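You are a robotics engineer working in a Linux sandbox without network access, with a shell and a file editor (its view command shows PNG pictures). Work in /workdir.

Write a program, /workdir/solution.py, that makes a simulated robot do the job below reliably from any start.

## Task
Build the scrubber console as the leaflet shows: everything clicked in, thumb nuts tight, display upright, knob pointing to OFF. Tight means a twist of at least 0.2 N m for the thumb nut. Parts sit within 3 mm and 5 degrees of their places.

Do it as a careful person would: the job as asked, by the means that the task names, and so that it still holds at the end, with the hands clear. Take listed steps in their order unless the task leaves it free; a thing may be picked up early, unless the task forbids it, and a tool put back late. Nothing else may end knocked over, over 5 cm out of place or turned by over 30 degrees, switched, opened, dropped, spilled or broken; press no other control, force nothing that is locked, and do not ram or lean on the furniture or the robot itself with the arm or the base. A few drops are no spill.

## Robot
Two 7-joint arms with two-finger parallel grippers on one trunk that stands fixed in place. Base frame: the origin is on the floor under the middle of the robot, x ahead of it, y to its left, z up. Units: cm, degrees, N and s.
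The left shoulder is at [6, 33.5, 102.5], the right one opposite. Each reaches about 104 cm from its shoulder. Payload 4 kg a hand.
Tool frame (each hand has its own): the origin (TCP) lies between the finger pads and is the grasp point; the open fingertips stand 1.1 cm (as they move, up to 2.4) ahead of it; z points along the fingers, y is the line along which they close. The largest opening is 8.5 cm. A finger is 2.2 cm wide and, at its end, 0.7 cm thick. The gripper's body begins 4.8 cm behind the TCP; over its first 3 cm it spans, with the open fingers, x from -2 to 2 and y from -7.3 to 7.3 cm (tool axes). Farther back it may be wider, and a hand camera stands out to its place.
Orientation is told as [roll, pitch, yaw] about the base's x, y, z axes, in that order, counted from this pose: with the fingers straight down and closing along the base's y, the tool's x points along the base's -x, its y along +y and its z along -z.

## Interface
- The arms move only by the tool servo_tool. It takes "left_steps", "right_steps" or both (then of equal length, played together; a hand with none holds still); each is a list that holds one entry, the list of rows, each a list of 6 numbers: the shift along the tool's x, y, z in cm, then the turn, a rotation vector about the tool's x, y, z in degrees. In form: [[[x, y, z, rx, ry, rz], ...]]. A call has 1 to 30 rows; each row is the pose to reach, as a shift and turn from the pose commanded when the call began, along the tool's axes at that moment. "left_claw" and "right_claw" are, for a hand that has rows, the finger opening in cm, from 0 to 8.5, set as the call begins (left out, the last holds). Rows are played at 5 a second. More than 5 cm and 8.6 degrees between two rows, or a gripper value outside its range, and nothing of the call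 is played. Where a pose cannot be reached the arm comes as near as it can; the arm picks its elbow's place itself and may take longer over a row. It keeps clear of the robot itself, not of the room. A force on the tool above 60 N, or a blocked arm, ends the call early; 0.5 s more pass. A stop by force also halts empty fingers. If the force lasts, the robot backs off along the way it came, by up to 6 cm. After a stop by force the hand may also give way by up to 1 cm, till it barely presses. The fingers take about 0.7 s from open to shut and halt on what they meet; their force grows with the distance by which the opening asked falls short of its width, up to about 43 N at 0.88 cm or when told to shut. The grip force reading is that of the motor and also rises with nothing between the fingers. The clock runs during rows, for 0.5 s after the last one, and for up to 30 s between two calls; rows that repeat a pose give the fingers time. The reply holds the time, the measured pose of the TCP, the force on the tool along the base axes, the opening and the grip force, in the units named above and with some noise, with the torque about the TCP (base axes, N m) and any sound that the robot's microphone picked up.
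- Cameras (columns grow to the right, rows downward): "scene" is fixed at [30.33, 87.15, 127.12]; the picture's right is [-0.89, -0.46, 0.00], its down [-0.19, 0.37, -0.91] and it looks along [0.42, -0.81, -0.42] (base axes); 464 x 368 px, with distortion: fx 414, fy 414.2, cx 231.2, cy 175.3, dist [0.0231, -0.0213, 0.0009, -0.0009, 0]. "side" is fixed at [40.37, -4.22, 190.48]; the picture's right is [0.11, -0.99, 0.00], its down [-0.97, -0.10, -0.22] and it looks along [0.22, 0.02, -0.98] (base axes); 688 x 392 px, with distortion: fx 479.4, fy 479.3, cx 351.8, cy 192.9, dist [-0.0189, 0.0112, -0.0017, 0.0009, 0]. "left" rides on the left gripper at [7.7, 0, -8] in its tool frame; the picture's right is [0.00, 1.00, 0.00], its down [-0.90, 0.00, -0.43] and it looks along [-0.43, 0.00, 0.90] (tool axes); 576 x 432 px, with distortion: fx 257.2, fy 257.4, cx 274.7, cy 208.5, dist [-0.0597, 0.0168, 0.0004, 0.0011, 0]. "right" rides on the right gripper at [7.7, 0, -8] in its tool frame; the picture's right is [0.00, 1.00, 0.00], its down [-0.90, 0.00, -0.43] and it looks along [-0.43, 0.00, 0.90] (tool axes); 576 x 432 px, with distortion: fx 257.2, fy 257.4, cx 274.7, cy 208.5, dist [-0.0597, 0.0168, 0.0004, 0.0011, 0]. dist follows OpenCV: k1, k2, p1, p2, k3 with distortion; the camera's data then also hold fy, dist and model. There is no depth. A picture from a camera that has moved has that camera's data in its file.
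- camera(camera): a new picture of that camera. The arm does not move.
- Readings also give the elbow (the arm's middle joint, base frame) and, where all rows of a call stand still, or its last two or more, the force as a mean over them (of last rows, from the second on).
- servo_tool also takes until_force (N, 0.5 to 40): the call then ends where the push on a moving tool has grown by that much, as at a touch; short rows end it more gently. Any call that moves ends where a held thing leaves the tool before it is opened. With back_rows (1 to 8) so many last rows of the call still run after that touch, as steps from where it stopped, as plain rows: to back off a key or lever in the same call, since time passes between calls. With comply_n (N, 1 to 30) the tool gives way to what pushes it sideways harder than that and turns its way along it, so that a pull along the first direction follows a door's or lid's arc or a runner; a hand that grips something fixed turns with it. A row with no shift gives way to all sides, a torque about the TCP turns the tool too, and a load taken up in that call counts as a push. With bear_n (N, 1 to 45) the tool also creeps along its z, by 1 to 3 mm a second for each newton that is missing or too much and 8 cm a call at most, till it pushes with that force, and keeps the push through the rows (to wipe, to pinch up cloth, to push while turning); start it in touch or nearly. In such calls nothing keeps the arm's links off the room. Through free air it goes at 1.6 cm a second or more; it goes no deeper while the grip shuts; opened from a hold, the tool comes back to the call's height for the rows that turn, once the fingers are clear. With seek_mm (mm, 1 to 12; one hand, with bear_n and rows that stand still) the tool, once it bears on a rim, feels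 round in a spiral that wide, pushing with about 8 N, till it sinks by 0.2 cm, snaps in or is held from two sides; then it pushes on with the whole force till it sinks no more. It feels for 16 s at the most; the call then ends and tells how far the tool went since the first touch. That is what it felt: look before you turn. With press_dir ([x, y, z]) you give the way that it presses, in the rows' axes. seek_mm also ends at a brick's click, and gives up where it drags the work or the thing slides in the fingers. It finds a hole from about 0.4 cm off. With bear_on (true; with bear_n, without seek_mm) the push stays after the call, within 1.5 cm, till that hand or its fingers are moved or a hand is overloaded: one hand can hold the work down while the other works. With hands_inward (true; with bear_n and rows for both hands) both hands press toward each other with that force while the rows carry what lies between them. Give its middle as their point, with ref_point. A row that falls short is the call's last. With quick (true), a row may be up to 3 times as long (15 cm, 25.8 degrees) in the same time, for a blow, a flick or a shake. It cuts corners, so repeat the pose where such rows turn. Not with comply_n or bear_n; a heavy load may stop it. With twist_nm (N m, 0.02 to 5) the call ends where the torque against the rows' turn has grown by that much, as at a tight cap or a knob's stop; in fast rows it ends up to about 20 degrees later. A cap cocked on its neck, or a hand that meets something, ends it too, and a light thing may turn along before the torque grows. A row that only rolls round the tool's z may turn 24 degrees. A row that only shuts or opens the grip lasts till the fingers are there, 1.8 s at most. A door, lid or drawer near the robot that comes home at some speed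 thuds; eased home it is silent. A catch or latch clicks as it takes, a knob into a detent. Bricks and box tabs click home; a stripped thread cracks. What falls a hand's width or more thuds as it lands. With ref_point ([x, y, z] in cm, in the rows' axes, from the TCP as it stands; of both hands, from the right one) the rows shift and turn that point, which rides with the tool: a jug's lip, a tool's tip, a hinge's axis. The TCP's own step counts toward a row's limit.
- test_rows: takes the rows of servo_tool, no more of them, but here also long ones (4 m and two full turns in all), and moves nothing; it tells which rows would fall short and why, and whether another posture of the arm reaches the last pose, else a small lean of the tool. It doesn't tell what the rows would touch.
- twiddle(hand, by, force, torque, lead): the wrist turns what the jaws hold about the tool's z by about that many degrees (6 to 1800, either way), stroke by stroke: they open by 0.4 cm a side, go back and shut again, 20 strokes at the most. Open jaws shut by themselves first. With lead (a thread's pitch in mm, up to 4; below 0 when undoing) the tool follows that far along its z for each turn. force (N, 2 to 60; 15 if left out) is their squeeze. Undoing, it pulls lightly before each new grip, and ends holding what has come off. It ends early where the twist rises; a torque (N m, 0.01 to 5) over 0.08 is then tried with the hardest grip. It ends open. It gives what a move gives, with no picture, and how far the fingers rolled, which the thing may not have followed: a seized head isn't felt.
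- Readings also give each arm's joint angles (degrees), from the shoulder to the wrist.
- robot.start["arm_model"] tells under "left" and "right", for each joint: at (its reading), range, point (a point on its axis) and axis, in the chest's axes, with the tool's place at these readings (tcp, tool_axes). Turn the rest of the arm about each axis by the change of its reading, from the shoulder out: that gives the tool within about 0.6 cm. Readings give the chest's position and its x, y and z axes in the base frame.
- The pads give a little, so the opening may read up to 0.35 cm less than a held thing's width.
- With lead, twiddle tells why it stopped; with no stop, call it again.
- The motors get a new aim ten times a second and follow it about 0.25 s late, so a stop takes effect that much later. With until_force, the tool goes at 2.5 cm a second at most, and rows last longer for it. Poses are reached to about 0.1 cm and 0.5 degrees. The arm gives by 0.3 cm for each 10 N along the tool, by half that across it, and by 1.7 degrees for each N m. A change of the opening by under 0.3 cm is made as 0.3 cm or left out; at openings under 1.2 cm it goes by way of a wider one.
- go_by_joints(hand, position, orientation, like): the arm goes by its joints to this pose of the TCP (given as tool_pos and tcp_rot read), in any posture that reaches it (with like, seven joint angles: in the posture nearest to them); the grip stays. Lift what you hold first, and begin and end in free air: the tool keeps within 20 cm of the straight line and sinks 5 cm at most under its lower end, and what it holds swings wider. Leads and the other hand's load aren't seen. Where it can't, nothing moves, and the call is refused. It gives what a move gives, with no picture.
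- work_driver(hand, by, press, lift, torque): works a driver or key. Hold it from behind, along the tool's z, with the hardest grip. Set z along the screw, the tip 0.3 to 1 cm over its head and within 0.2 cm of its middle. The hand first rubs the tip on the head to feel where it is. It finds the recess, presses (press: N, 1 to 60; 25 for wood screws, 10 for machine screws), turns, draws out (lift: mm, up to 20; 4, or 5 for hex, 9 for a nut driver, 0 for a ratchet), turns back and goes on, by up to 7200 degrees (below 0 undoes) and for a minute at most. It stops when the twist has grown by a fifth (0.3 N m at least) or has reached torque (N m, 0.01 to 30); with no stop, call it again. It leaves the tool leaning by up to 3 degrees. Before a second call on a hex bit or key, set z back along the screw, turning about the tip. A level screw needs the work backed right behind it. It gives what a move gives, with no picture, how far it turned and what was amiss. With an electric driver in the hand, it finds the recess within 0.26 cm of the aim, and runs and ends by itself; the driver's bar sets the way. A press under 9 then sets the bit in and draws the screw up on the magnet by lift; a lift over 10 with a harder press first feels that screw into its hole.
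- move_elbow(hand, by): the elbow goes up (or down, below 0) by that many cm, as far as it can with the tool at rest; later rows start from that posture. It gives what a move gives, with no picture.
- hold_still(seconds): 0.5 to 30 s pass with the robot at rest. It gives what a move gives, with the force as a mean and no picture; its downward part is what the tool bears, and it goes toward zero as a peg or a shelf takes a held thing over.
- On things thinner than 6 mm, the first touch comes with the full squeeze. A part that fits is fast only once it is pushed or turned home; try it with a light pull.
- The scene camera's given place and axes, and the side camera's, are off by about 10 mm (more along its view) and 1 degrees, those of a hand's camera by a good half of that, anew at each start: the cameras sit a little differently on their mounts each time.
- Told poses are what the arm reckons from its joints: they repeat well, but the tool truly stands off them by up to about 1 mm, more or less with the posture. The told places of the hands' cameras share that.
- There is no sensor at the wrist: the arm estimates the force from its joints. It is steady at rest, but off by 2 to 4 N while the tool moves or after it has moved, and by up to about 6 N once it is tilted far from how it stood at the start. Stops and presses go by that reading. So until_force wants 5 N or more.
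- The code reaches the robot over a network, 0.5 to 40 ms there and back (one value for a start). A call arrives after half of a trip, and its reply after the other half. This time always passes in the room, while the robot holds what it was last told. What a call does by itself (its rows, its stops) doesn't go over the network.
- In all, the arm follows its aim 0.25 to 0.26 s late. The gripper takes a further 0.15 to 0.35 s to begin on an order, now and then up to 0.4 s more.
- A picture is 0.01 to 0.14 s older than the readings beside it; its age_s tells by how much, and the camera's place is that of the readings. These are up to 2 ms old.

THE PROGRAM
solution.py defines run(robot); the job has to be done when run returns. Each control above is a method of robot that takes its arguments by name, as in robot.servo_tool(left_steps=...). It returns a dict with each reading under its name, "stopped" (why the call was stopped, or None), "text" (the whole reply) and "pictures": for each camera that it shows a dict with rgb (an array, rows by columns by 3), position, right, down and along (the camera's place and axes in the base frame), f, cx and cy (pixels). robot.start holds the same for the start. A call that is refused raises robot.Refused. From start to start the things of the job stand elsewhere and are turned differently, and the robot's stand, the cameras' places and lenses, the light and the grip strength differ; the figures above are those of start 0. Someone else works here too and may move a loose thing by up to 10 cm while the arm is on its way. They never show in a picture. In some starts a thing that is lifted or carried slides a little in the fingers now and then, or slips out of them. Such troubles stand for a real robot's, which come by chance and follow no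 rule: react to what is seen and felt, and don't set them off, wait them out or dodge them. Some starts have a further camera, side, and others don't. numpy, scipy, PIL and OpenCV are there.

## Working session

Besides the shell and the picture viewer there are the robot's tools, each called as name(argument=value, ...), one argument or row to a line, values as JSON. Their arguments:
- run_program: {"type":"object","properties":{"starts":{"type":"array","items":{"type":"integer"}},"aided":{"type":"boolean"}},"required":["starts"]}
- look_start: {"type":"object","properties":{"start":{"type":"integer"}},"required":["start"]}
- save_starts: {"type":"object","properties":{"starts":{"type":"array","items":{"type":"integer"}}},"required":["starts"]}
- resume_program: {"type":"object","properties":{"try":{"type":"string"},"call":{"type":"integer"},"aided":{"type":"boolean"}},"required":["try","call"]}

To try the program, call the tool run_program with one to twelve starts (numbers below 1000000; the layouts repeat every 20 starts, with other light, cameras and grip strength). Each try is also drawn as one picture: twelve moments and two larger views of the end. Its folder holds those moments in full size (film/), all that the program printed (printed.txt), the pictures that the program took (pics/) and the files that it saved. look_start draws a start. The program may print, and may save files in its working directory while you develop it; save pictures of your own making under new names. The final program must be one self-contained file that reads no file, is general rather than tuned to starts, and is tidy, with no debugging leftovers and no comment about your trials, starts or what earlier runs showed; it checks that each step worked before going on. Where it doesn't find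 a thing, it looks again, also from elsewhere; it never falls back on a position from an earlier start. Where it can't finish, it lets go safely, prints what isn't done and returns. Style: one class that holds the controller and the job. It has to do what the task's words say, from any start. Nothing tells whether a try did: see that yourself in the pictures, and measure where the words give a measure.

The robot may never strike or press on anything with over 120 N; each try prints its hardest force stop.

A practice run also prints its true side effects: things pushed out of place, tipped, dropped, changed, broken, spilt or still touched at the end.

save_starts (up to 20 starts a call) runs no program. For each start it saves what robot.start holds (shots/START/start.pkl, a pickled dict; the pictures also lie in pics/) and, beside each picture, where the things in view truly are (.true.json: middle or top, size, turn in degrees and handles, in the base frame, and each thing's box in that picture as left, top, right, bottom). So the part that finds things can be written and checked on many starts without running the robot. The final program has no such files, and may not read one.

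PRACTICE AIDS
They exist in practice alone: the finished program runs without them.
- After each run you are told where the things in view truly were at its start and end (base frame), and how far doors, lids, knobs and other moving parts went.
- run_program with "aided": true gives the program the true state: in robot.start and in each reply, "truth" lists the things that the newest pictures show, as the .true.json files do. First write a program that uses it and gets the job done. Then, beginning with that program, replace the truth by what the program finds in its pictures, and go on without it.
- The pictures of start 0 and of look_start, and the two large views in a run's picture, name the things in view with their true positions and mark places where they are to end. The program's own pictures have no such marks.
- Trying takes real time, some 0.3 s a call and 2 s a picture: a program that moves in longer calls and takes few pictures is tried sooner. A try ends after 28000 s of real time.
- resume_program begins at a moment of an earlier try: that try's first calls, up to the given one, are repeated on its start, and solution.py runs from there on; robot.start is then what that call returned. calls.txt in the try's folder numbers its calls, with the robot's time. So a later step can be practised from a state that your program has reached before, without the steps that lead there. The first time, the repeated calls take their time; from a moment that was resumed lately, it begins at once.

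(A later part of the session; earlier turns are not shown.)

run_program(
  starts=[40,41,42,43,32,33,34,35,36,38,39,44],
  aided=true,
)

```text
start 40: the program ran to its end; ended at 1297 s after 614 calls; force stops 0; side effects: wj co lamp purple on the floor; picture: runs/030_start40/film.png
truly, at the start (base frame, cm): relay board middle [84.4, -31.6, 75.2], turned -108.0 degrees; console fascia middle [77.4, 34.1, 75.0], turned -108.0 degrees; plug-in relay middle [58.2, 11.8, 75.3], turned -110.0 degrees; plug-in relay middle [62.4, 19.4, 75.3], turned -74.0 degrees; cartridge fuse middle [61.6, 34.6, 75.2], turned -82.0 degrees; cartridge fuse middle [56.6, 32.0, 75.2], turned -100.0 degrees; cartridge fuse middle [56.9, 23.7, 75.2], turned -105.0 degrees; thumb nut middle [67.5, -18.5, 74.7], turned -119.0 degrees; thumb nut middle [54.8, -24.8, 74.7], turned -101.0 degrees; push button middle [60.7, -29.9, 75.2], turned -128.0 degrees; push button middle [61.4, -23.1, 75.2], turned -99.0 degrees; push button middle [71.8, -38.3, 75.2], turned -51.0 degrees; signal lens middle [62.5, -16.1, 75.3], turned -98.0 degrees; signal lens middle [53.9, -7.2, 75.3], turned -64.0 degrees; stop button middle [70.8, -29.5, 76.0], turned -82.0 degrees; hour display middle [57.0, 1.8, 75.0], turned -76.0 degrees
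truly, at the end (base frame, cm): relay board middle [75.9, 0.0, 77.1], turned -90.0 degrees; console fascia middle [76.0, -0.1, 81.0], turned -90.0 degrees; plug-in relay middle [70.5, 10.5, 76.6], turned -177.0 degrees; plug-in relay middle [73.8, 5.4, 77.7], turned -90.0 degrees; cartridge fuse middle [79.0, -5.0, 77.6], turned -90.0 degrees; cartridge fuse middle [75.9, -5.0, 77.6], turned 90.0 degrees; cartridge fuse middle [72.8, -5.0, 77.6], turned -90.0 degrees; thumb nut middle [76.8, 11.3, 81.9], turned -160.0 degrees; thumb nut middle [76.8, -11.3, 81.9], turned -91.0 degrees; push button middle [71.5, 9.1, 80.6], turned -87.0 degrees; push button middle [71.5, 4.5, 80.6], turned -72.0 degrees; push button middle [64.7, -22.0, 75.2], turned 153.0 degrees; signal lens middle [81.4, 7.9, 80.7], turned -78.0 degrees; signal lens middle [30.0, 54.3, 1.1], turned -168.0 degrees; stop button middle [75.2, -0.1, 81.8], turned -51.0 degrees; hour display middle [81.0, -0.1, 80.6], turned -90.0 degrees

start 41: the program ran to its end; ended at 1243 s after 598 calls; force stops 0; side effects: none; picture: runs/030_start41/film.png
truly, at the start (base frame, cm): relay board middle [84.8, -27.2, 75.2], turned -82.0 degrees; console fascia middle [78.6, 34.2, 75.0], turned -112.0 degrees; plug-in relay middle [60.0, 12.4, 75.3], turned -81.0 degrees; plug-in relay middle [59.7, 18.3, 75.3], turned -96.0 degrees; cartridge fuse middle [56.7, 27.0, 75.2], turned -74.0 degrees; cartridge fuse middle [61.2, 41.9, 75.2], turned -92.0 degrees; cartridge fuse middle [55.6, 22.6, 75.2], turned -83.0 degrees; thumb nut middle [74.0, -28.7, 74.7], turned -85.0 degrees; thumb nut middle [73.7, -21.1, 74.7], turned -102.0 degrees; push button middle [54.4, -28.2,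 75.2], turned -121.0 degrees; push button middle [64.1, -25.6, 75.2], turned -107.0 degrees; push button middle [57.9, -38.0, 75.2], turned -65.0 degrees; signal lens middle [54.9, -13.8, 75.3], turned -65.0 degrees; signal lens middle [62.3, -18.6, 75.3], turned -99.0 degrees; stop button middle [66.2, -37.1, 76.0], turned -94.0 degrees; hour display middle [56.7, 3.2, 75.0], turned -112.0 degrees
truly, at the end (base frame, cm): relay board middle [75.9, 0.0, 77.1], turned -90.0 degrees; console fascia middle [76.0, -0.1, 81.0], turned -90.0 degrees; plug-in relay middle [78.0, 5.4, 77.7], turned -90.0 degrees; plug-in relay middle [73.7, 5.4, 77.8], turned -90.0 degrees; cartridge fuse middle [79.0, -5.0, 77.6], turned -90.0 degrees; cartridge fuse middle [75.9, -5.0, 77.6], turned -90.0 degrees; cartridge fuse middle [72.8, -5.0, 77.6], turned -90.0 degrees; thumb nut middle [76.8, -11.3, 81.9], turned -130.0 degrees; thumb nut middle [76.8, 11.3, 81.9], turned -82.0 degrees; push button middle [71.5, 9.1, 80.6], turned -90.0 degrees; push button middle [71.5, 4.5, 80.6], turned 5.0 degrees; push button middle [71.5, -4.7, 80.6], turned -60.0 degrees; signal lens middle [81.4, 7.9, 80.7], turned -45.0 degrees; signal lens middle [81.4, -8.1, 80.7], turned -89.0 degrees; stop button middle [75.2, -0.1, 81.8], turned -64.0 degrees; hour display middle [81.0, -0.1, 80.6], turned -90.0 degrees

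start 42: the program ran to its end; ended at 850 s after 465 calls; force stops 0; side effects: none; picture: runs/030_start42/film.png
truly, at the start (base frame, cm): relay board middle [88.0, -31.3, 75.2], turned -65.0 degrees; console fascia middle [72.9, 35.6, 75.0], turned -91.0 degrees; plug-in relay middle [59.2, 14.0, 75.3], turned -102.0 degrees; plug-in relay middle [54.0, 8.3, 75.3], turned -91.0 degrees; cartridge fuse middle [54.7, 25.7, 75.2], turned -95.0 degrees; cartridge fuse middle [55.3, 30.3, 75.2], turned -64.0 degrees; cartridge fuse middle [55.4, 20.6, 75.2], turned -61.0 degrees; thumb nut middle [75.2, -24.6, 74.7], turned -92.0 degrees; thumb nut middle [65.2, -28.2, 74.7], turned -61.0 degrees; push button middle [54.7, -23.8, 75.2], turned -124.0 degrees; push button middle [63.0, -22.9, 75.2], turned -58.0 degrees; push button middle [60.9, -37.0, 75.2], turned -66.0 degrees; signal lens middle [55.9, -14.8, 75.3], turned -111.0 degrees; signal lens middle [63.4, -10.9, 75.3], turned -98.0 degrees; stop button middle [74.6, -39.6, 76.0], turned -70.0 degrees; hour display middle [60.3, 1.6, 75.0], turned -68.0 degrees
truly, at the end (base frame, cm): relay board middle [75.9, -0.1, 77.1], turned -90.0 degrees; console fascia middle [75.9, -0.1, 81.0], turned -90.0 degrees; plug-in relay middle [73.9, 5.4, 77.7], turned -90.0 degrees; plug-in relay middle [78.1, 5.3, 77.7], turned -90.0 degrees; cartridge fuse middle [79.0, -5.1, 77.6], turned -90.0 degrees; cartridge fuse middle [75.9, -5.1, 77.6], turned -90.0 degrees; cartridge fuse middle [72.8, -5.0, 77.6], turned -90.0 degrees; thumb nut middle [76.7, -11.3, 81.9], turned -82.0 degrees; thumb nut middle [76.8, 11.3, 81.9], turned -41.0 degrees; push button middle [71.4, 9.1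, 80.6], turned -95.0 degrees; push button middle [71.4, 4.5, 80.6], turned -38.0 degrees; push button middle [71.4, -4.7, 80.6], turned -46.0 degrees; signal lens middle [81.3, 7.9, 80.7], turned -66.0 degrees; signal lens middle [81.3, -8.1, 80.7], turned -98.0 degrees; stop button middle [75.1, -0.1, 81.8], turned -49.0 degrees; hour display middle [80.9, -0.1, 80.6], turned -90.0 degrees

start 43: the program ran to its end; ended at 1767 s after 938 calls; force stops 0; side effects: none; picture: runs/030_start43/film.png
truly, at the start (base frame, cm): relay board middle [82.8, -29.7, 75.2], turned -79.0 degrees; console fascia middle [80.9, 33.8, 75.0], turned -103.0 degrees; plug-in relay middle [60.2, 11.2, 75.3], turned -96.0 degrees; plug-in relay middle [62.0, 18.6, 75.3], turned -96.0 degrees; cartridge fuse middle [63.1, 30.7, 75.2], turned -100.0 degrees; cartridge fuse middle [65.5, 44.5, 75.2], turned -122.0 degrees; cartridge fuse middle [55.6, 26.9, 75.2], turned -55.0 degrees; thumb nut middle [65.7, -22.2, 74.7], turned -56.0 degrees; thumb nut middle [67.0, -30.0, 74.7], turned -68.0 degrees; push button middle [54.2, -21.8, 75.2], turned -68.0 degrees; push button middle [53.4, -14.6, 75.2], turned -84.0 degrees; push button middle [60.6, -35.6, 75.2], turned -121.0 degrees; signal lens middle [60.0, -17.0, 75.3], turned -64.0 degrees; signal lens middle [52.7, -2.9, 75.3], turned -87.0 degrees; stop button middle [70.4, -42.4, 76.0], turned -109.0 degrees; hour display middle [60.2, -0.4, 75.0], turned -92.0 degrees
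truly, at the end (base frame, cm): relay board middle [76.1, 0.0, 77.1], turned -90.0 degrees; console fascia middle [76.1, -0.1, 81.0], turned -90.0 degrees; plug-in relay middle [70.4, 10.6, 76.6], turned -117.0 degrees; plug-in relay middle [74.0, 5.4, 77.7], turned -90.0 degrees; cartridge fuse middle [79.2, -5.0, 77.6], turned -91.0 degrees; cartridge fuse middle [76.1, -5.0, 77.6], turned -90.0 degrees; cartridge fuse middle [73.0, -5.0, 77.6], turned -90.0 degrees; thumb nut middle [76.9, 11.2, 81.9], turned -35.0 degrees; thumb nut middle [76.8, -11.4, 81.9], turned -48.0 degrees; push button middle [71.6, 9.1, 80.6], turned -77.0 degrees; push button middle [53.2, -14.5, 75.2], turned -85.0 degrees; push button middle [60.5, -35.6, 75.2], turned -121.0 degrees; signal lens middle [81.5, 7.9, 80.7], turned -43.0 degrees; signal lens middle [81.5, -8.1, 80.7], turned -97.0 degrees; stop button middle [75.3, -0.1, 81.8], turned -69.0 degrees; hour display middle [71.1, -0.1, 81.6], turned -106.0 degrees

start 32: the program ran to its end; ended at 1179 s after 547 calls; force stops 0; side effects: none; picture: runs/030_start32/film.png
truly, at the start (base frame, cm): relay board middle [89.2, -32.7, 75.2], turned -83.0 degrees; console fascia middle [79.4, 35.2, 75.0], turned -107.0 degrees; plug-in relay middle [56.5, 12.1, 75.3], turned -92.0 degrees; plug-in relay middle [59.3, 18.8, 75.3], turned -105.0 degrees; cartridge fuse middle [57.8, 31.9, 75.2], turned -63.0 degrees; cartridge fuse middle [63.4, 36.3, 75.2], turned -76.0 degrees; cartridge fuse middle [65.6, 25.3, 75.2], turned -90.0 degrees; thumb nut middle [76.6, -19.9, 74.7], turned -87.0 degrees; thumb nut middle [75.3, -28.6, 74.7], turned -118.0 degrees; push button middle [58.0, -31.1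, 75.2], turned -66.0 degrees; push button middle [67.5, -22.3, 75.2], turned -100.0 degrees; push button middle [68.8, -28.7, 75.2], turned -72.0 degrees; signal lens middle [56.1, -18.0, 75.3], turned -108.0 degrees; signal lens middle [62.1, -10.5, 75.3], turned -109.0 degrees; stop button middle [70.0, -41.6, 76.0], turned -80.0 degrees; hour display middle [59.6, 0.2, 75.0], turned -53.0 degrees
truly, at the end (base frame, cm): relay board middle [75.9, -0.1, 77.1], turned -90.0 degrees; console fascia middle [75.9, -0.1, 81.0], turned -90.0 degrees; plug-in relay middle [73.8, 5.3, 77.7], turned -90.0 degrees; plug-in relay middle [78.0, 5.3, 77.7], turned -90.0 degrees; cartridge fuse middle [79.0, -5.1, 77.6], turned -90.0 degrees; cartridge fuse middle [75.9, -5.1, 77.6], turned -90.0 degrees; cartridge fuse middle [72.8, -5.1, 77.6], turned -90.0 degrees; thumb nut middle [76.7, -11.4, 81.3], turned -105.0 degrees; thumb nut middle [76.8, 11.2, 81.3], turned -118.0 degrees; push button middle [71.4, 9.1, 80.6], turned -26.0 degrees; push button middle [71.4, 4.5, 80.6], turned -80.0 degrees; push button middle [71.4, -4.7, 80.6], turned -52.0 degrees; signal lens middle [81.3, 8.0, 80.7], turned -78.0 degrees; signal lens middle [81.3, -8.0, 80.7], turned -127.0 degrees; stop button middle [75.1, -0.1, 81.8], turned -41.0 degrees; hour display middle [80.9, 0.0, 80.6], turned -90.0 degrees

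start 33: the program ran to its end; ended at 1099 s after 517 calls; force stops 0; side effects: none; picture: runs/030_start33/film.png
truly, at the start (base frame, cm): relay board middle [82.1, -32.5, 75.2], turned -125.0 degrees; console fascia middle [83.9, 31.1, 75.0], turned -102.0 degrees; plug-in relay middle [66.2, 22.5, 75.3], turned -100.0 degrees; plug-in relay middle [56.4, 8.9, 75.3], turned -120.0 degrees; cartridge fuse middle [53.5, 25.5, 75.2], turned -74.0 degrees; cartridge fuse middle [58.0, 37.1, 75.2], turned -101.0 degrees; cartridge fuse middle [59.0, 19.0, 75.2], turned -132.0 degrees; thumb nut middle [68.9, -23.2, 74.7], turned -92.0 degrees; thumb nut middle [68.4, -27.7, 74.7], turned -99.0 degrees; push button middle [54.5, -19.4, 75.2], turned -115.0 degrees; push button middle [62.3, -22.9, 75.2], turned -106.0 degrees; push button middle [56.8, -32.3, 75.2], turned -106.0 degrees; signal lens middle [53.7, -10.7, 75.3], turned -63.0 degrees; signal lens middle [71.1, -18.3, 75.3], turned -98.0 degrees; stop button middle [68.2, -37.4, 76.0], turned -54.0 degrees; hour display middle [61.1, -0.9, 75.0], turned -95.0 degrees
truly, at the end (base frame, cm): relay board middle [76.0, -0.1, 77.1], turned -90.0 degrees; console fascia middle [76.0, 0.0, 81.0], turned -90.0 degrees; plug-in relay middle [73.9, 5.3, 77.7], turned -90.0 degrees; plug-in relay middle [78.1, 5.3, 77.7], turned -90.0 degrees; cartridge fuse middle [79.0, -5.1, 77.6], turned -90.0 degrees; cartridge fuse middle [75.9, -5.1, 77.6], turned -90.0 degrees; cartridge fuse middle [72.8, -5.1, 77.6], turned -90.0 degrees; thumb nut middle [76.8, 11.2, 81.3], turned -138.0 degrees; thumb nut middle [76.7, -11.4, 81.3], turned -107.0 degrees; push button middle [71.5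, 9.2, 80.6], turned -95.0 degrees; push button middle [71.5, 4.6, 80.6], turned -87.0 degrees; push button middle [71.4, -4.6, 80.6], turned -86.0 degrees; signal lens middle [81.4, 7.9, 80.7], turned -44.0 degrees; signal lens middle [81.3, -8.1, 80.7], turned -120.0 degrees; stop button middle [75.2, 0.0, 81.8], turned -25.0 degrees; hour display middle [81.0, -0.1, 80.6], turned -90.0 degrees

start 34: the program ran to its end; ended at 1472 s after 652 calls; force stops 0; side effects: none; picture: runs/030_start34/film.png
truly, at the start (base frame, cm): relay board middle [83.2, -27.2, 75.2], turned -71.0 degrees; console fascia middle [87.2, 33.1, 75.0], turned -105.0 degrees; plug-in relay middle [56.3, 12.6, 75.3], turned -58.0 degrees; plug-in relay middle [61.8, 11.0, 75.3], turned -74.0 degrees; cartridge fuse middle [69.8, 28.6, 75.2], turned -68.0 degrees; cartridge fuse middle [59.4, 37.4, 75.2], turned -63.0 degrees; cartridge fuse middle [55.7, 25.9, 75.2], turned -86.0 degrees; thumb nut middle [69.0, -26.0, 74.7], turned -79.0 degrees; thumb nut middle [66.8, -21.1, 74.7], turned -97.0 degrees; push button middle [54.2, -31.6, 75.2], turned -95.0 degrees; push button middle [56.7, -23.6, 75.2], turned -106.0 degrees; push button middle [69.3, -44.7, 75.2], turned -107.0 degrees; signal lens middle [71.2, -18.4, 75.3], turned -103.0 degrees; signal lens middle [57.3, -9.2, 75.3], turned -69.0 degrees; stop button middle [66.8, -33.2, 76.0], turned -111.0 degrees; hour display middle [57.2, 2.7, 75.0], turned -106.0 degrees
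truly, at the end (base frame, cm): relay board middle [75.9, -0.1, 77.1], turned -90.0 degrees; console fascia middle [76.0, -0.1, 81.0], turned -90.0 degrees; plug-in relay middle [73.8, 5.3, 77.7], turned -90.0 degrees; plug-in relay middle [78.0, 5.3, 77.7], turned -90.0 degrees; cartridge fuse middle [79.0, -5.1, 77.6], turned -91.0 degrees; cartridge fuse middle [75.9, -5.1, 77.6], turned -90.0 degrees; cartridge fuse middle [72.8, -5.1, 77.6], turned -89.0 degrees; thumb nut middle [76.8, -11.4, 81.3], turned -81.0 degrees; thumb nut middle [76.8, 11.2, 81.3], turned -106.0 degrees; push button middle [71.5, 9.1, 80.6], turned -29.0 degrees; push button middle [71.5, 4.5, 80.6], turned -87.0 degrees; push button middle [71.5, -4.7, 81.6], turned -93.0 degrees; signal lens middle [81.4, 7.9, 80.7], turned -94.0 degrees; signal lens middle [81.4, -8.1, 80.7], turned -69.0 degrees; stop button middle [75.2, -0.1, 81.8], turned -81.0 degrees; hour display middle [81.0, -0.1, 80.6], turned -90.0 degrees

start 35: the program ran to its end; ended at 1103 s after 514 calls; force stops 0; side effects: none; picture: runs/030_start35/film.png
truly, at the start (base frame, cm): relay board middle [91.3, -30.8, 75.2], turned -68.0 degrees; console fascia middle [83.1, 33.2, 75.0], turned -93.0 degrees; plug-in relay middle [70.6, 22.5, 75.3], turned -77.0 degrees; plug-in relay middle [55.6, 18.0, 75.3], turned -117.0 degrees; cartridge fuse middle [70.2, 35.6, 75.2], turned -90.0 degrees; cartridge fuse middle [71.1, 43.3, 75.2], turned -57.0 degrees; cartridge fuse middle [61.2, 17.5, 75.2], turned -124.0 degrees; thumb nut middle [75.0, -20.5, 74.7], turned -115.0 degrees; thumb nut middle [76.9, -34.4, 74.7], turned -94.0 degrees; push button middle [66.1, -23.6,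 75.2], turned -91.0 degrees; push button middle [72.2, -28.3, 75.2], turned -129.0 degrees; push button middle [56.2, -33.8, 75.2], turned -86.0 degrees; signal lens middle [67.1, -19.0, 75.3], turned -81.0 degrees; signal lens middle [60.4, -16.3, 75.3], turned -100.0 degrees; stop button middle [66.3, -35.8, 76.0], turned -120.0 degrees; hour display middle [58.6, -1.3, 75.0], turned -90.0 degrees
truly, at the end (base frame, cm): relay board middle [76.0, -0.1, 77.1], turned -90.0 degrees; console fascia middle [76.0, 0.0, 81.0], turned -90.0 degrees; plug-in relay middle [73.9, 5.3, 77.7], turned -90.0 degrees; plug-in relay middle [78.1, 5.3, 77.7], turned -91.0 degrees; cartridge fuse middle [79.1, -5.1, 77.6], turned -90.0 degrees; cartridge fuse middle [76.0, -5.1, 77.6], turned -90.0 degrees; cartridge fuse middle [72.9, -5.1, 77.6], turned -91.0 degrees; thumb nut middle [76.7, -11.4, 81.3], turned -137.0 degrees; thumb nut middle [76.8, 11.2, 81.3], turned -93.0 degrees; push button middle [71.5, 9.2, 80.6], turned -51.0 degrees; push button middle [71.5, 4.6, 80.6], turned -99.0 degrees; push button middle [71.5, -4.6, 80.6], turned -66.0 degrees; signal lens middle [81.4, 8.0, 80.7], turned -62.0 degrees; signal lens middle [81.3, -8.0, 80.7], turned -101.0 degrees; stop button middle [75.2, 0.0, 81.8], turned -90.0 degrees; hour display middle [81.0, 0.0, 80.6], turned -90.0 degrees

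start 36: the program ran to its end; ended at 1065 s after 496 calls; force stops 0; side effects: none; picture: runs/030_start36/film.png
truly, at the start (base frame, cm): relay board middle [80.3, -30.0, 75.2], turned -85.0 degrees; console fascia middle [77.5, 34.8, 75.0], turned -80.0 degrees; plug-in relay middle [60.1, 8.6, 75.3], turned -89.0 degrees; plug-in relay middle [61.9, 17.6, 75.3], turned -110.0 degrees; cartridge fuse middle [64.1, 29.1, 75.2], turned -78.0 degrees; cartridge fuse middle [58.6, 34.7, 75.2], turned -109.0 degrees; cartridge fuse middle [54.0, 23.3, 75.2], turned -81.0 degrees; thumb nut middle [69.3, -23.1, 74.7], turned -108.0 degrees; thumb nut middle [70.5, -30.3, 74.7], turned -78.0 degrees; push button middle [57.9, -31.7, 75.2], turned -69.0 degrees; push button middle [59.9, -22.7, 75.2], turned -102.0 degrees; push button middle [70.3, -37.2, 75.2], turned -82.0 degrees; signal lens middle [62.8, -15.9, 75.3], turned -118.0 degrees; signal lens middle [57.2, -16.0, 75.3], turned -92.0 degrees; stop button middle [81.4, -43.7, 76.0], turned -98.0 degrees; hour display middle [55.7, -1.0, 75.0], turned -69.0 degrees
truly, at the end (base frame, cm): relay board middle [75.9, 0.0, 77.1], turned -90.0 degrees; console fascia middle [75.9, 0.0, 81.0], turned -90.0 degrees; plug-in relay middle [73.8, 5.4, 77.7], turned -89.0 degrees; plug-in relay middle [78.0, 5.4, 77.7], turned -91.0 degrees; cartridge fuse middle [79.0, -5.0, 77.6], turned -90.0 degrees; cartridge fuse middle [75.9, -5.0, 77.6], turned -90.0 degrees; cartridge fuse middle [72.8, -5.0, 77.6], turned -90.0 degrees; thumb nut middle [76.8, 11.2, 81.3], turned -113.0 degrees; thumb nut middle [76.8, -11.4, 81.3], turned -93.0 degrees; push button middle [71.4,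 9.2, 80.6], turned -29.0 degrees; push button middle [71.4, 4.6, 80.6], turned -82.0 degrees; push button middle [71.4, -4.6, 80.6], turned -62.0 degrees; signal lens middle [81.3, 8.0, 80.7], turned -98.0 degrees; signal lens middle [81.3, -8.0, 80.7], turned -93.0 degrees; stop button middle [75.1, 0.0, 81.8], turned -58.0 degrees; hour display middle [80.9, 0.0, 80.6], turned -90.0 degrees

start 38: the program ran to its end; ended at 1110 s after 507 calls; force stops 0; side effects: none; picture: runs/030_start38/film.png
truly, at the start (base frame, cm): relay board middle [86.9, -32.2, 75.2], turned -74.0 degrees; console fascia middle [77.7, 33.6, 75.0], turned -92.0 degrees; plug-in relay middle [56.5, 10.4, 75.3], turned -102.0 degrees; plug-in relay middle [62.4, 10.4, 75.3], turned -113.0 degrees; cartridge fuse middle [59.0, 19.2, 75.2], turned -95.0 degrees; cartridge fuse middle [61.9, 41.3, 75.2], turned -85.0 degrees; cartridge fuse middle [54.2, 19.9, 75.2], turned -118.0 degrees; thumb nut middle [74.1, -27.0, 74.7], turned -109.0 degrees; thumb nut middle [66.5, -32.7, 74.7], turned -121.0 degrees; push button middle [53.4, -27.0, 75.2], turned -82.0 degrees; push button middle [61.0, -29.5, 75.2], turned -83.0 degrees; push button middle [73.0, -34.4, 75.2], turned -101.0 degrees; signal lens middle [54.3, -7.7, 75.3], turned -107.0 degrees; signal lens middle [61.0, -9.5, 75.3], turned -121.0 degrees; stop button middle [71.4, -43.4, 76.0], turned -58.0 degrees; hour display middle [56.4, 1.4, 75.0], turned -66.0 degrees
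truly, at the end (base frame, cm): relay board middle [75.9, -0.1, 77.1], turned -90.0 degrees; console fascia middle [75.9, 0.0, 81.0], turned -90.0 degrees; plug-in relay middle [78.0, 5.3, 77.7], turned -90.0 degrees; plug-in relay middle [73.8, 5.3, 77.7], turned -91.0 degrees; cartridge fuse middle [79.0, -5.1, 77.6], turned -90.0 degrees; cartridge fuse middle [75.9, -5.1, 77.6], turned -90.0 degrees; cartridge fuse middle [72.8, -5.1, 77.6], turned -90.0 degrees; thumb nut middle [76.7, -11.4, 81.3], turned -132.0 degrees; thumb nut middle [76.8, 11.2, 81.3], turned -122.0 degrees; push button middle [71.5, 9.2, 80.6], turned -52.0 degrees; push button middle [71.5, 4.6, 80.6], turned -60.0 degrees; push button middle [71.4, -4.6, 80.6], turned -81.0 degrees; signal lens middle [81.4, 7.9, 80.7], turned -87.0 degrees; signal lens middle [81.3, -8.1, 80.7], turned -122.0 degrees; stop button middle [75.1, 0.0, 81.8], turned -17.0 degrees; hour display middle [80.9, -0.1, 80.6], turned -90.0 degrees

start 39: the program ran to its end; ended at 1134 s after 512 calls; force stops 0; side effects: none; picture: runs/030_start39/film.png
truly, at the start (base frame, cm): relay board middle [81.9, -34.6, 75.2], turned -119.0 degrees; console fascia middle [79.4, 36.4, 75.0], turned -92.0 degrees; plug-in relay middle [58.0, 11.1, 75.3], turned -44.0 degrees; plug-in relay middle [64.4, 26.7, 75.3], turned -102.0 degrees; cartridge fuse middle [64.0, 32.4, 75.2], turned -86.0 degrees; cartridge fuse middle [62.9, 37.6, 75.2], turned -85.0 degrees; cartridge fuse middle [57.0, 21.3, 75.2], turned -128.0 degrees; thumb nut middle [71.2, -19.3, 74.7], turned -118.0 degrees; thumb nut middle [66.0, -28.9, 74.7], turned -100.0 degrees; push button middle [53.9, -19.7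, 75.2], turned -93.0 degrees; push button middle [55.5, -14.8, 75.2], turned -100.0 degrees; push button middle [58.4, -29.0, 75.2], turned -107.0 degrees; signal lens middle [62.5, -16.2, 75.3], turned -112.0 degrees; signal lens middle [63.1, -11.7, 75.3], turned -78.0 degrees; stop button middle [65.4, -37.2, 76.0], turned -93.0 degrees; hour display middle [56.1, 0.0, 75.0], turned -71.0 degrees
truly, at the end (base frame, cm): relay board middle [75.9, 0.0, 77.1], turned -90.0 degrees; console fascia middle [75.9, 0.0, 81.0], turned -90.0 degrees; plug-in relay middle [73.8, 5.4, 77.7], turned -90.0 degrees; plug-in relay middle [78.0, 5.4, 77.7], turned -90.0 degrees; cartridge fuse middle [79.0, -5.0, 77.6], turned -90.0 degrees; cartridge fuse middle [75.9, -5.0, 77.6], turned -90.0 degrees; cartridge fuse middle [72.8, -5.0, 77.6], turned -90.0 degrees; thumb nut middle [76.7, -11.4, 81.3], turned -140.0 degrees; thumb nut middle [76.8, 11.2, 81.3], turned -105.0 degrees; push button middle [71.4, 9.2, 80.6], turned -72.0 degrees; push button middle [71.4, 4.6, 80.6], turned -91.0 degrees; push button middle [71.4, -4.6, 80.6], turned -86.0 degrees; signal lens middle [81.3, 8.0, 80.7], turned -93.0 degrees; signal lens middle [81.3, -8.0, 80.7], turned -88.0 degrees; stop button middle [75.1, 0.0, 81.8], turned -64.0 degrees; hour display middle [80.9, 0.0, 80.6], turned -90.0 degrees

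start 44: the program ran to its end; ended at 1153 s after 543 calls; force stops 0; side effects: none; picture: runs/030_start44/film.png
truly, at the start (base frame, cm): relay board middle [84.0, -29.9, 75.2], turned -75.0 degrees; console fascia middle [75.3, 36.1, 75.0], turned -92.0 degrees; plug-in relay middle [59.0, 12.3, 75.3], turned -106.0 degrees; plug-in relay middle [57.9, 18.2, 75.3], turned -105.0 degrees; cartridge fuse middle [56.0, 27.4, 75.2], turned -103.0 degrees; cartridge fuse middle [55.4, 31.5, 75.2], turned -49.0 degrees; cartridge fuse middle [60.2, 30.8, 75.2], turned -93.0 degrees; thumb nut middle [66.0, -19.1, 74.7], turned -58.0 degrees; thumb nut middle [67.7, -27.8, 74.7], turned -82.0 degrees; push button middle [60.9, -30.8, 75.2], turned -96.0 degrees; push button middle [63.1, -25.0, 75.2], turned -92.0 degrees; push button middle [71.2, -33.6, 75.2], turned -100.0 degrees; signal lens middle [55.0, -15.5, 75.3], turned -117.0 degrees; signal lens middle [56.5, -4.4, 75.3], turned -89.0 degrees; stop button middle [68.5, -41.6, 76.0], turned -78.0 degrees; hour display middle [57.3, 3.4, 75.0], turned -58.0 degrees
truly, at the end (base frame, cm): relay board middle [75.9, -0.1, 77.1], turned -90.0 degrees; console fascia middle [75.9, 0.0, 81.0], turned -90.0 degrees; plug-in relay middle [78.0, 5.3, 77.7], turned -90.0 degrees; plug-in relay middle [73.8, 5.3, 77.7], turned -90.0 degrees; cartridge fuse middle [79.0, -5.1, 77.6], turned -90.0 degrees; cartridge fuse middle [75.9, -5.1, 77.6], turned -90.0 degrees; cartridge fuse middle [72.8, -5.1, 77.6], turned -90.0 degrees; thumb nut middle [76.8, 11.2, 81.3], turned -79.0 degrees; thumb nut middle [76.7, -11.4, 81.3], turned -115.0 degrees; push button middle [71.4,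 9.2, 80.6], turned -56.0 degrees; push button middle [71.4, 4.6, 80.6], turned -72.0 degrees; push button middle [71.4, -4.6, 80.6], turned -80.0 degrees; signal lens middle [81.3, 8.0, 80.7], turned -87.0 degrees; signal lens middle [81.3, -8.0, 80.7], turned -100.0 degrees; stop button middle [75.1, 0.0, 81.8], turned -39.0 degrees; hour display middle [80.9, 0.0, 80.6], turned -90.0 degrees
```

```bash
cd /workdir && ls && wc -l src/*.py && cat mk.sh && cat ed.py && grep POINTER runs/030_*/log.txt
```

```text
base.py
cal0.pkl
calib.py
cals.pkl
cfg.json
dev.py
ed.py
efit.py
ex1.py
ex2.py
ex3.py
ex4.py
ex5.py
exp.py
exp_drop.py
g1.py
lg.sh
meas.py
mk.sh
mont.py
ortho_all.py
pics
prof.py
runs
sec.sh
shots
sm.sh
solution.py
src
src_bak_1020
src_bak_1030
src_bak_1300
start0
t1.py
t_big.py
t_cal.py
t_cal2.py
t_cal3.py
t_cal4.py
t_close.py
t_common.py
t_det.py
t_fall.py
t_fall2.py
t_fp.py
t_gap.py
t_kn.py
t_knob.py
t_one.py
t_ov.py
t_p.py
t_res.py
t_sl.py
t_slid.py
t_snap.py
t_tw.py
v
  154 src/a_models.py
  544 src/b_vision.py
  790 src/c_job.py
  156 src/z_dev.py
 1644 total
#!/bin/sh
# dev build: mk.sh UPTO [state] [skip list] [extra json]
cd /workdir; cat src/a_models.py src/b_vision.py src/c_job.py src/z_dev.py > solution.py; python -c "import ast;ast.parse(open('solution.py').read())"; python -m pyflakes solution.py 2>/dev/null | head
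[ -n "$1" ] && echo "{\"upto\": $1, \"state\": \"$2\", \"skip\": [$3]${4:+, $4}}" > cfg.json; cat cfg.json
A,B,C,D='src/a_models.py','src/b_vision.py','src/c_job.py','src/z_dev.py'
def sub(f, a, b):
    s=open(f).read(); assert s.count(a)==1, (f, a, s.count(a)); open(f,'w').write(s.replace(a,b))
def span(f, a, b, new):
    s=open(f).read(); i=s.index(a); j=s.index(b,i); open(f,'w').write(s[:i]+new+s[j:])
runs/030_start32/log.txt:POINTER 0.1 []
runs/030_start33/log.txt:POINTER 0.1 []
runs/030_start34/log.txt:POINTER -0.3 []
runs/030_start35/log.txt:POINTER -0.0 []
runs/030_start36/log.txt:POINTER 0.3 []
runs/030_start38/log.txt:POINTER -0.5 []
runs/030_start39/log.txt:POINTER 0.4 []
runs/030_start40/log.txt:POINTER 9.6 []
runs/030_start40/log.txt:POINTER 0.6 []
runs/030_start41/log.txt:POINTER -19.7 []
runs/030_start41/log.txt:POINTER 0.1 []
runs/030_start42/log.txt:POINTER -5.4 []
runs/030_start42/log.txt:POINTER -0.4 []
runs/030_start43/log.txt:POINTER 39.8 []
runs/030_start43/log.txt:POINTER 0.9 []
runs/030_start44/log.txt:POINTER 0.8 []
```

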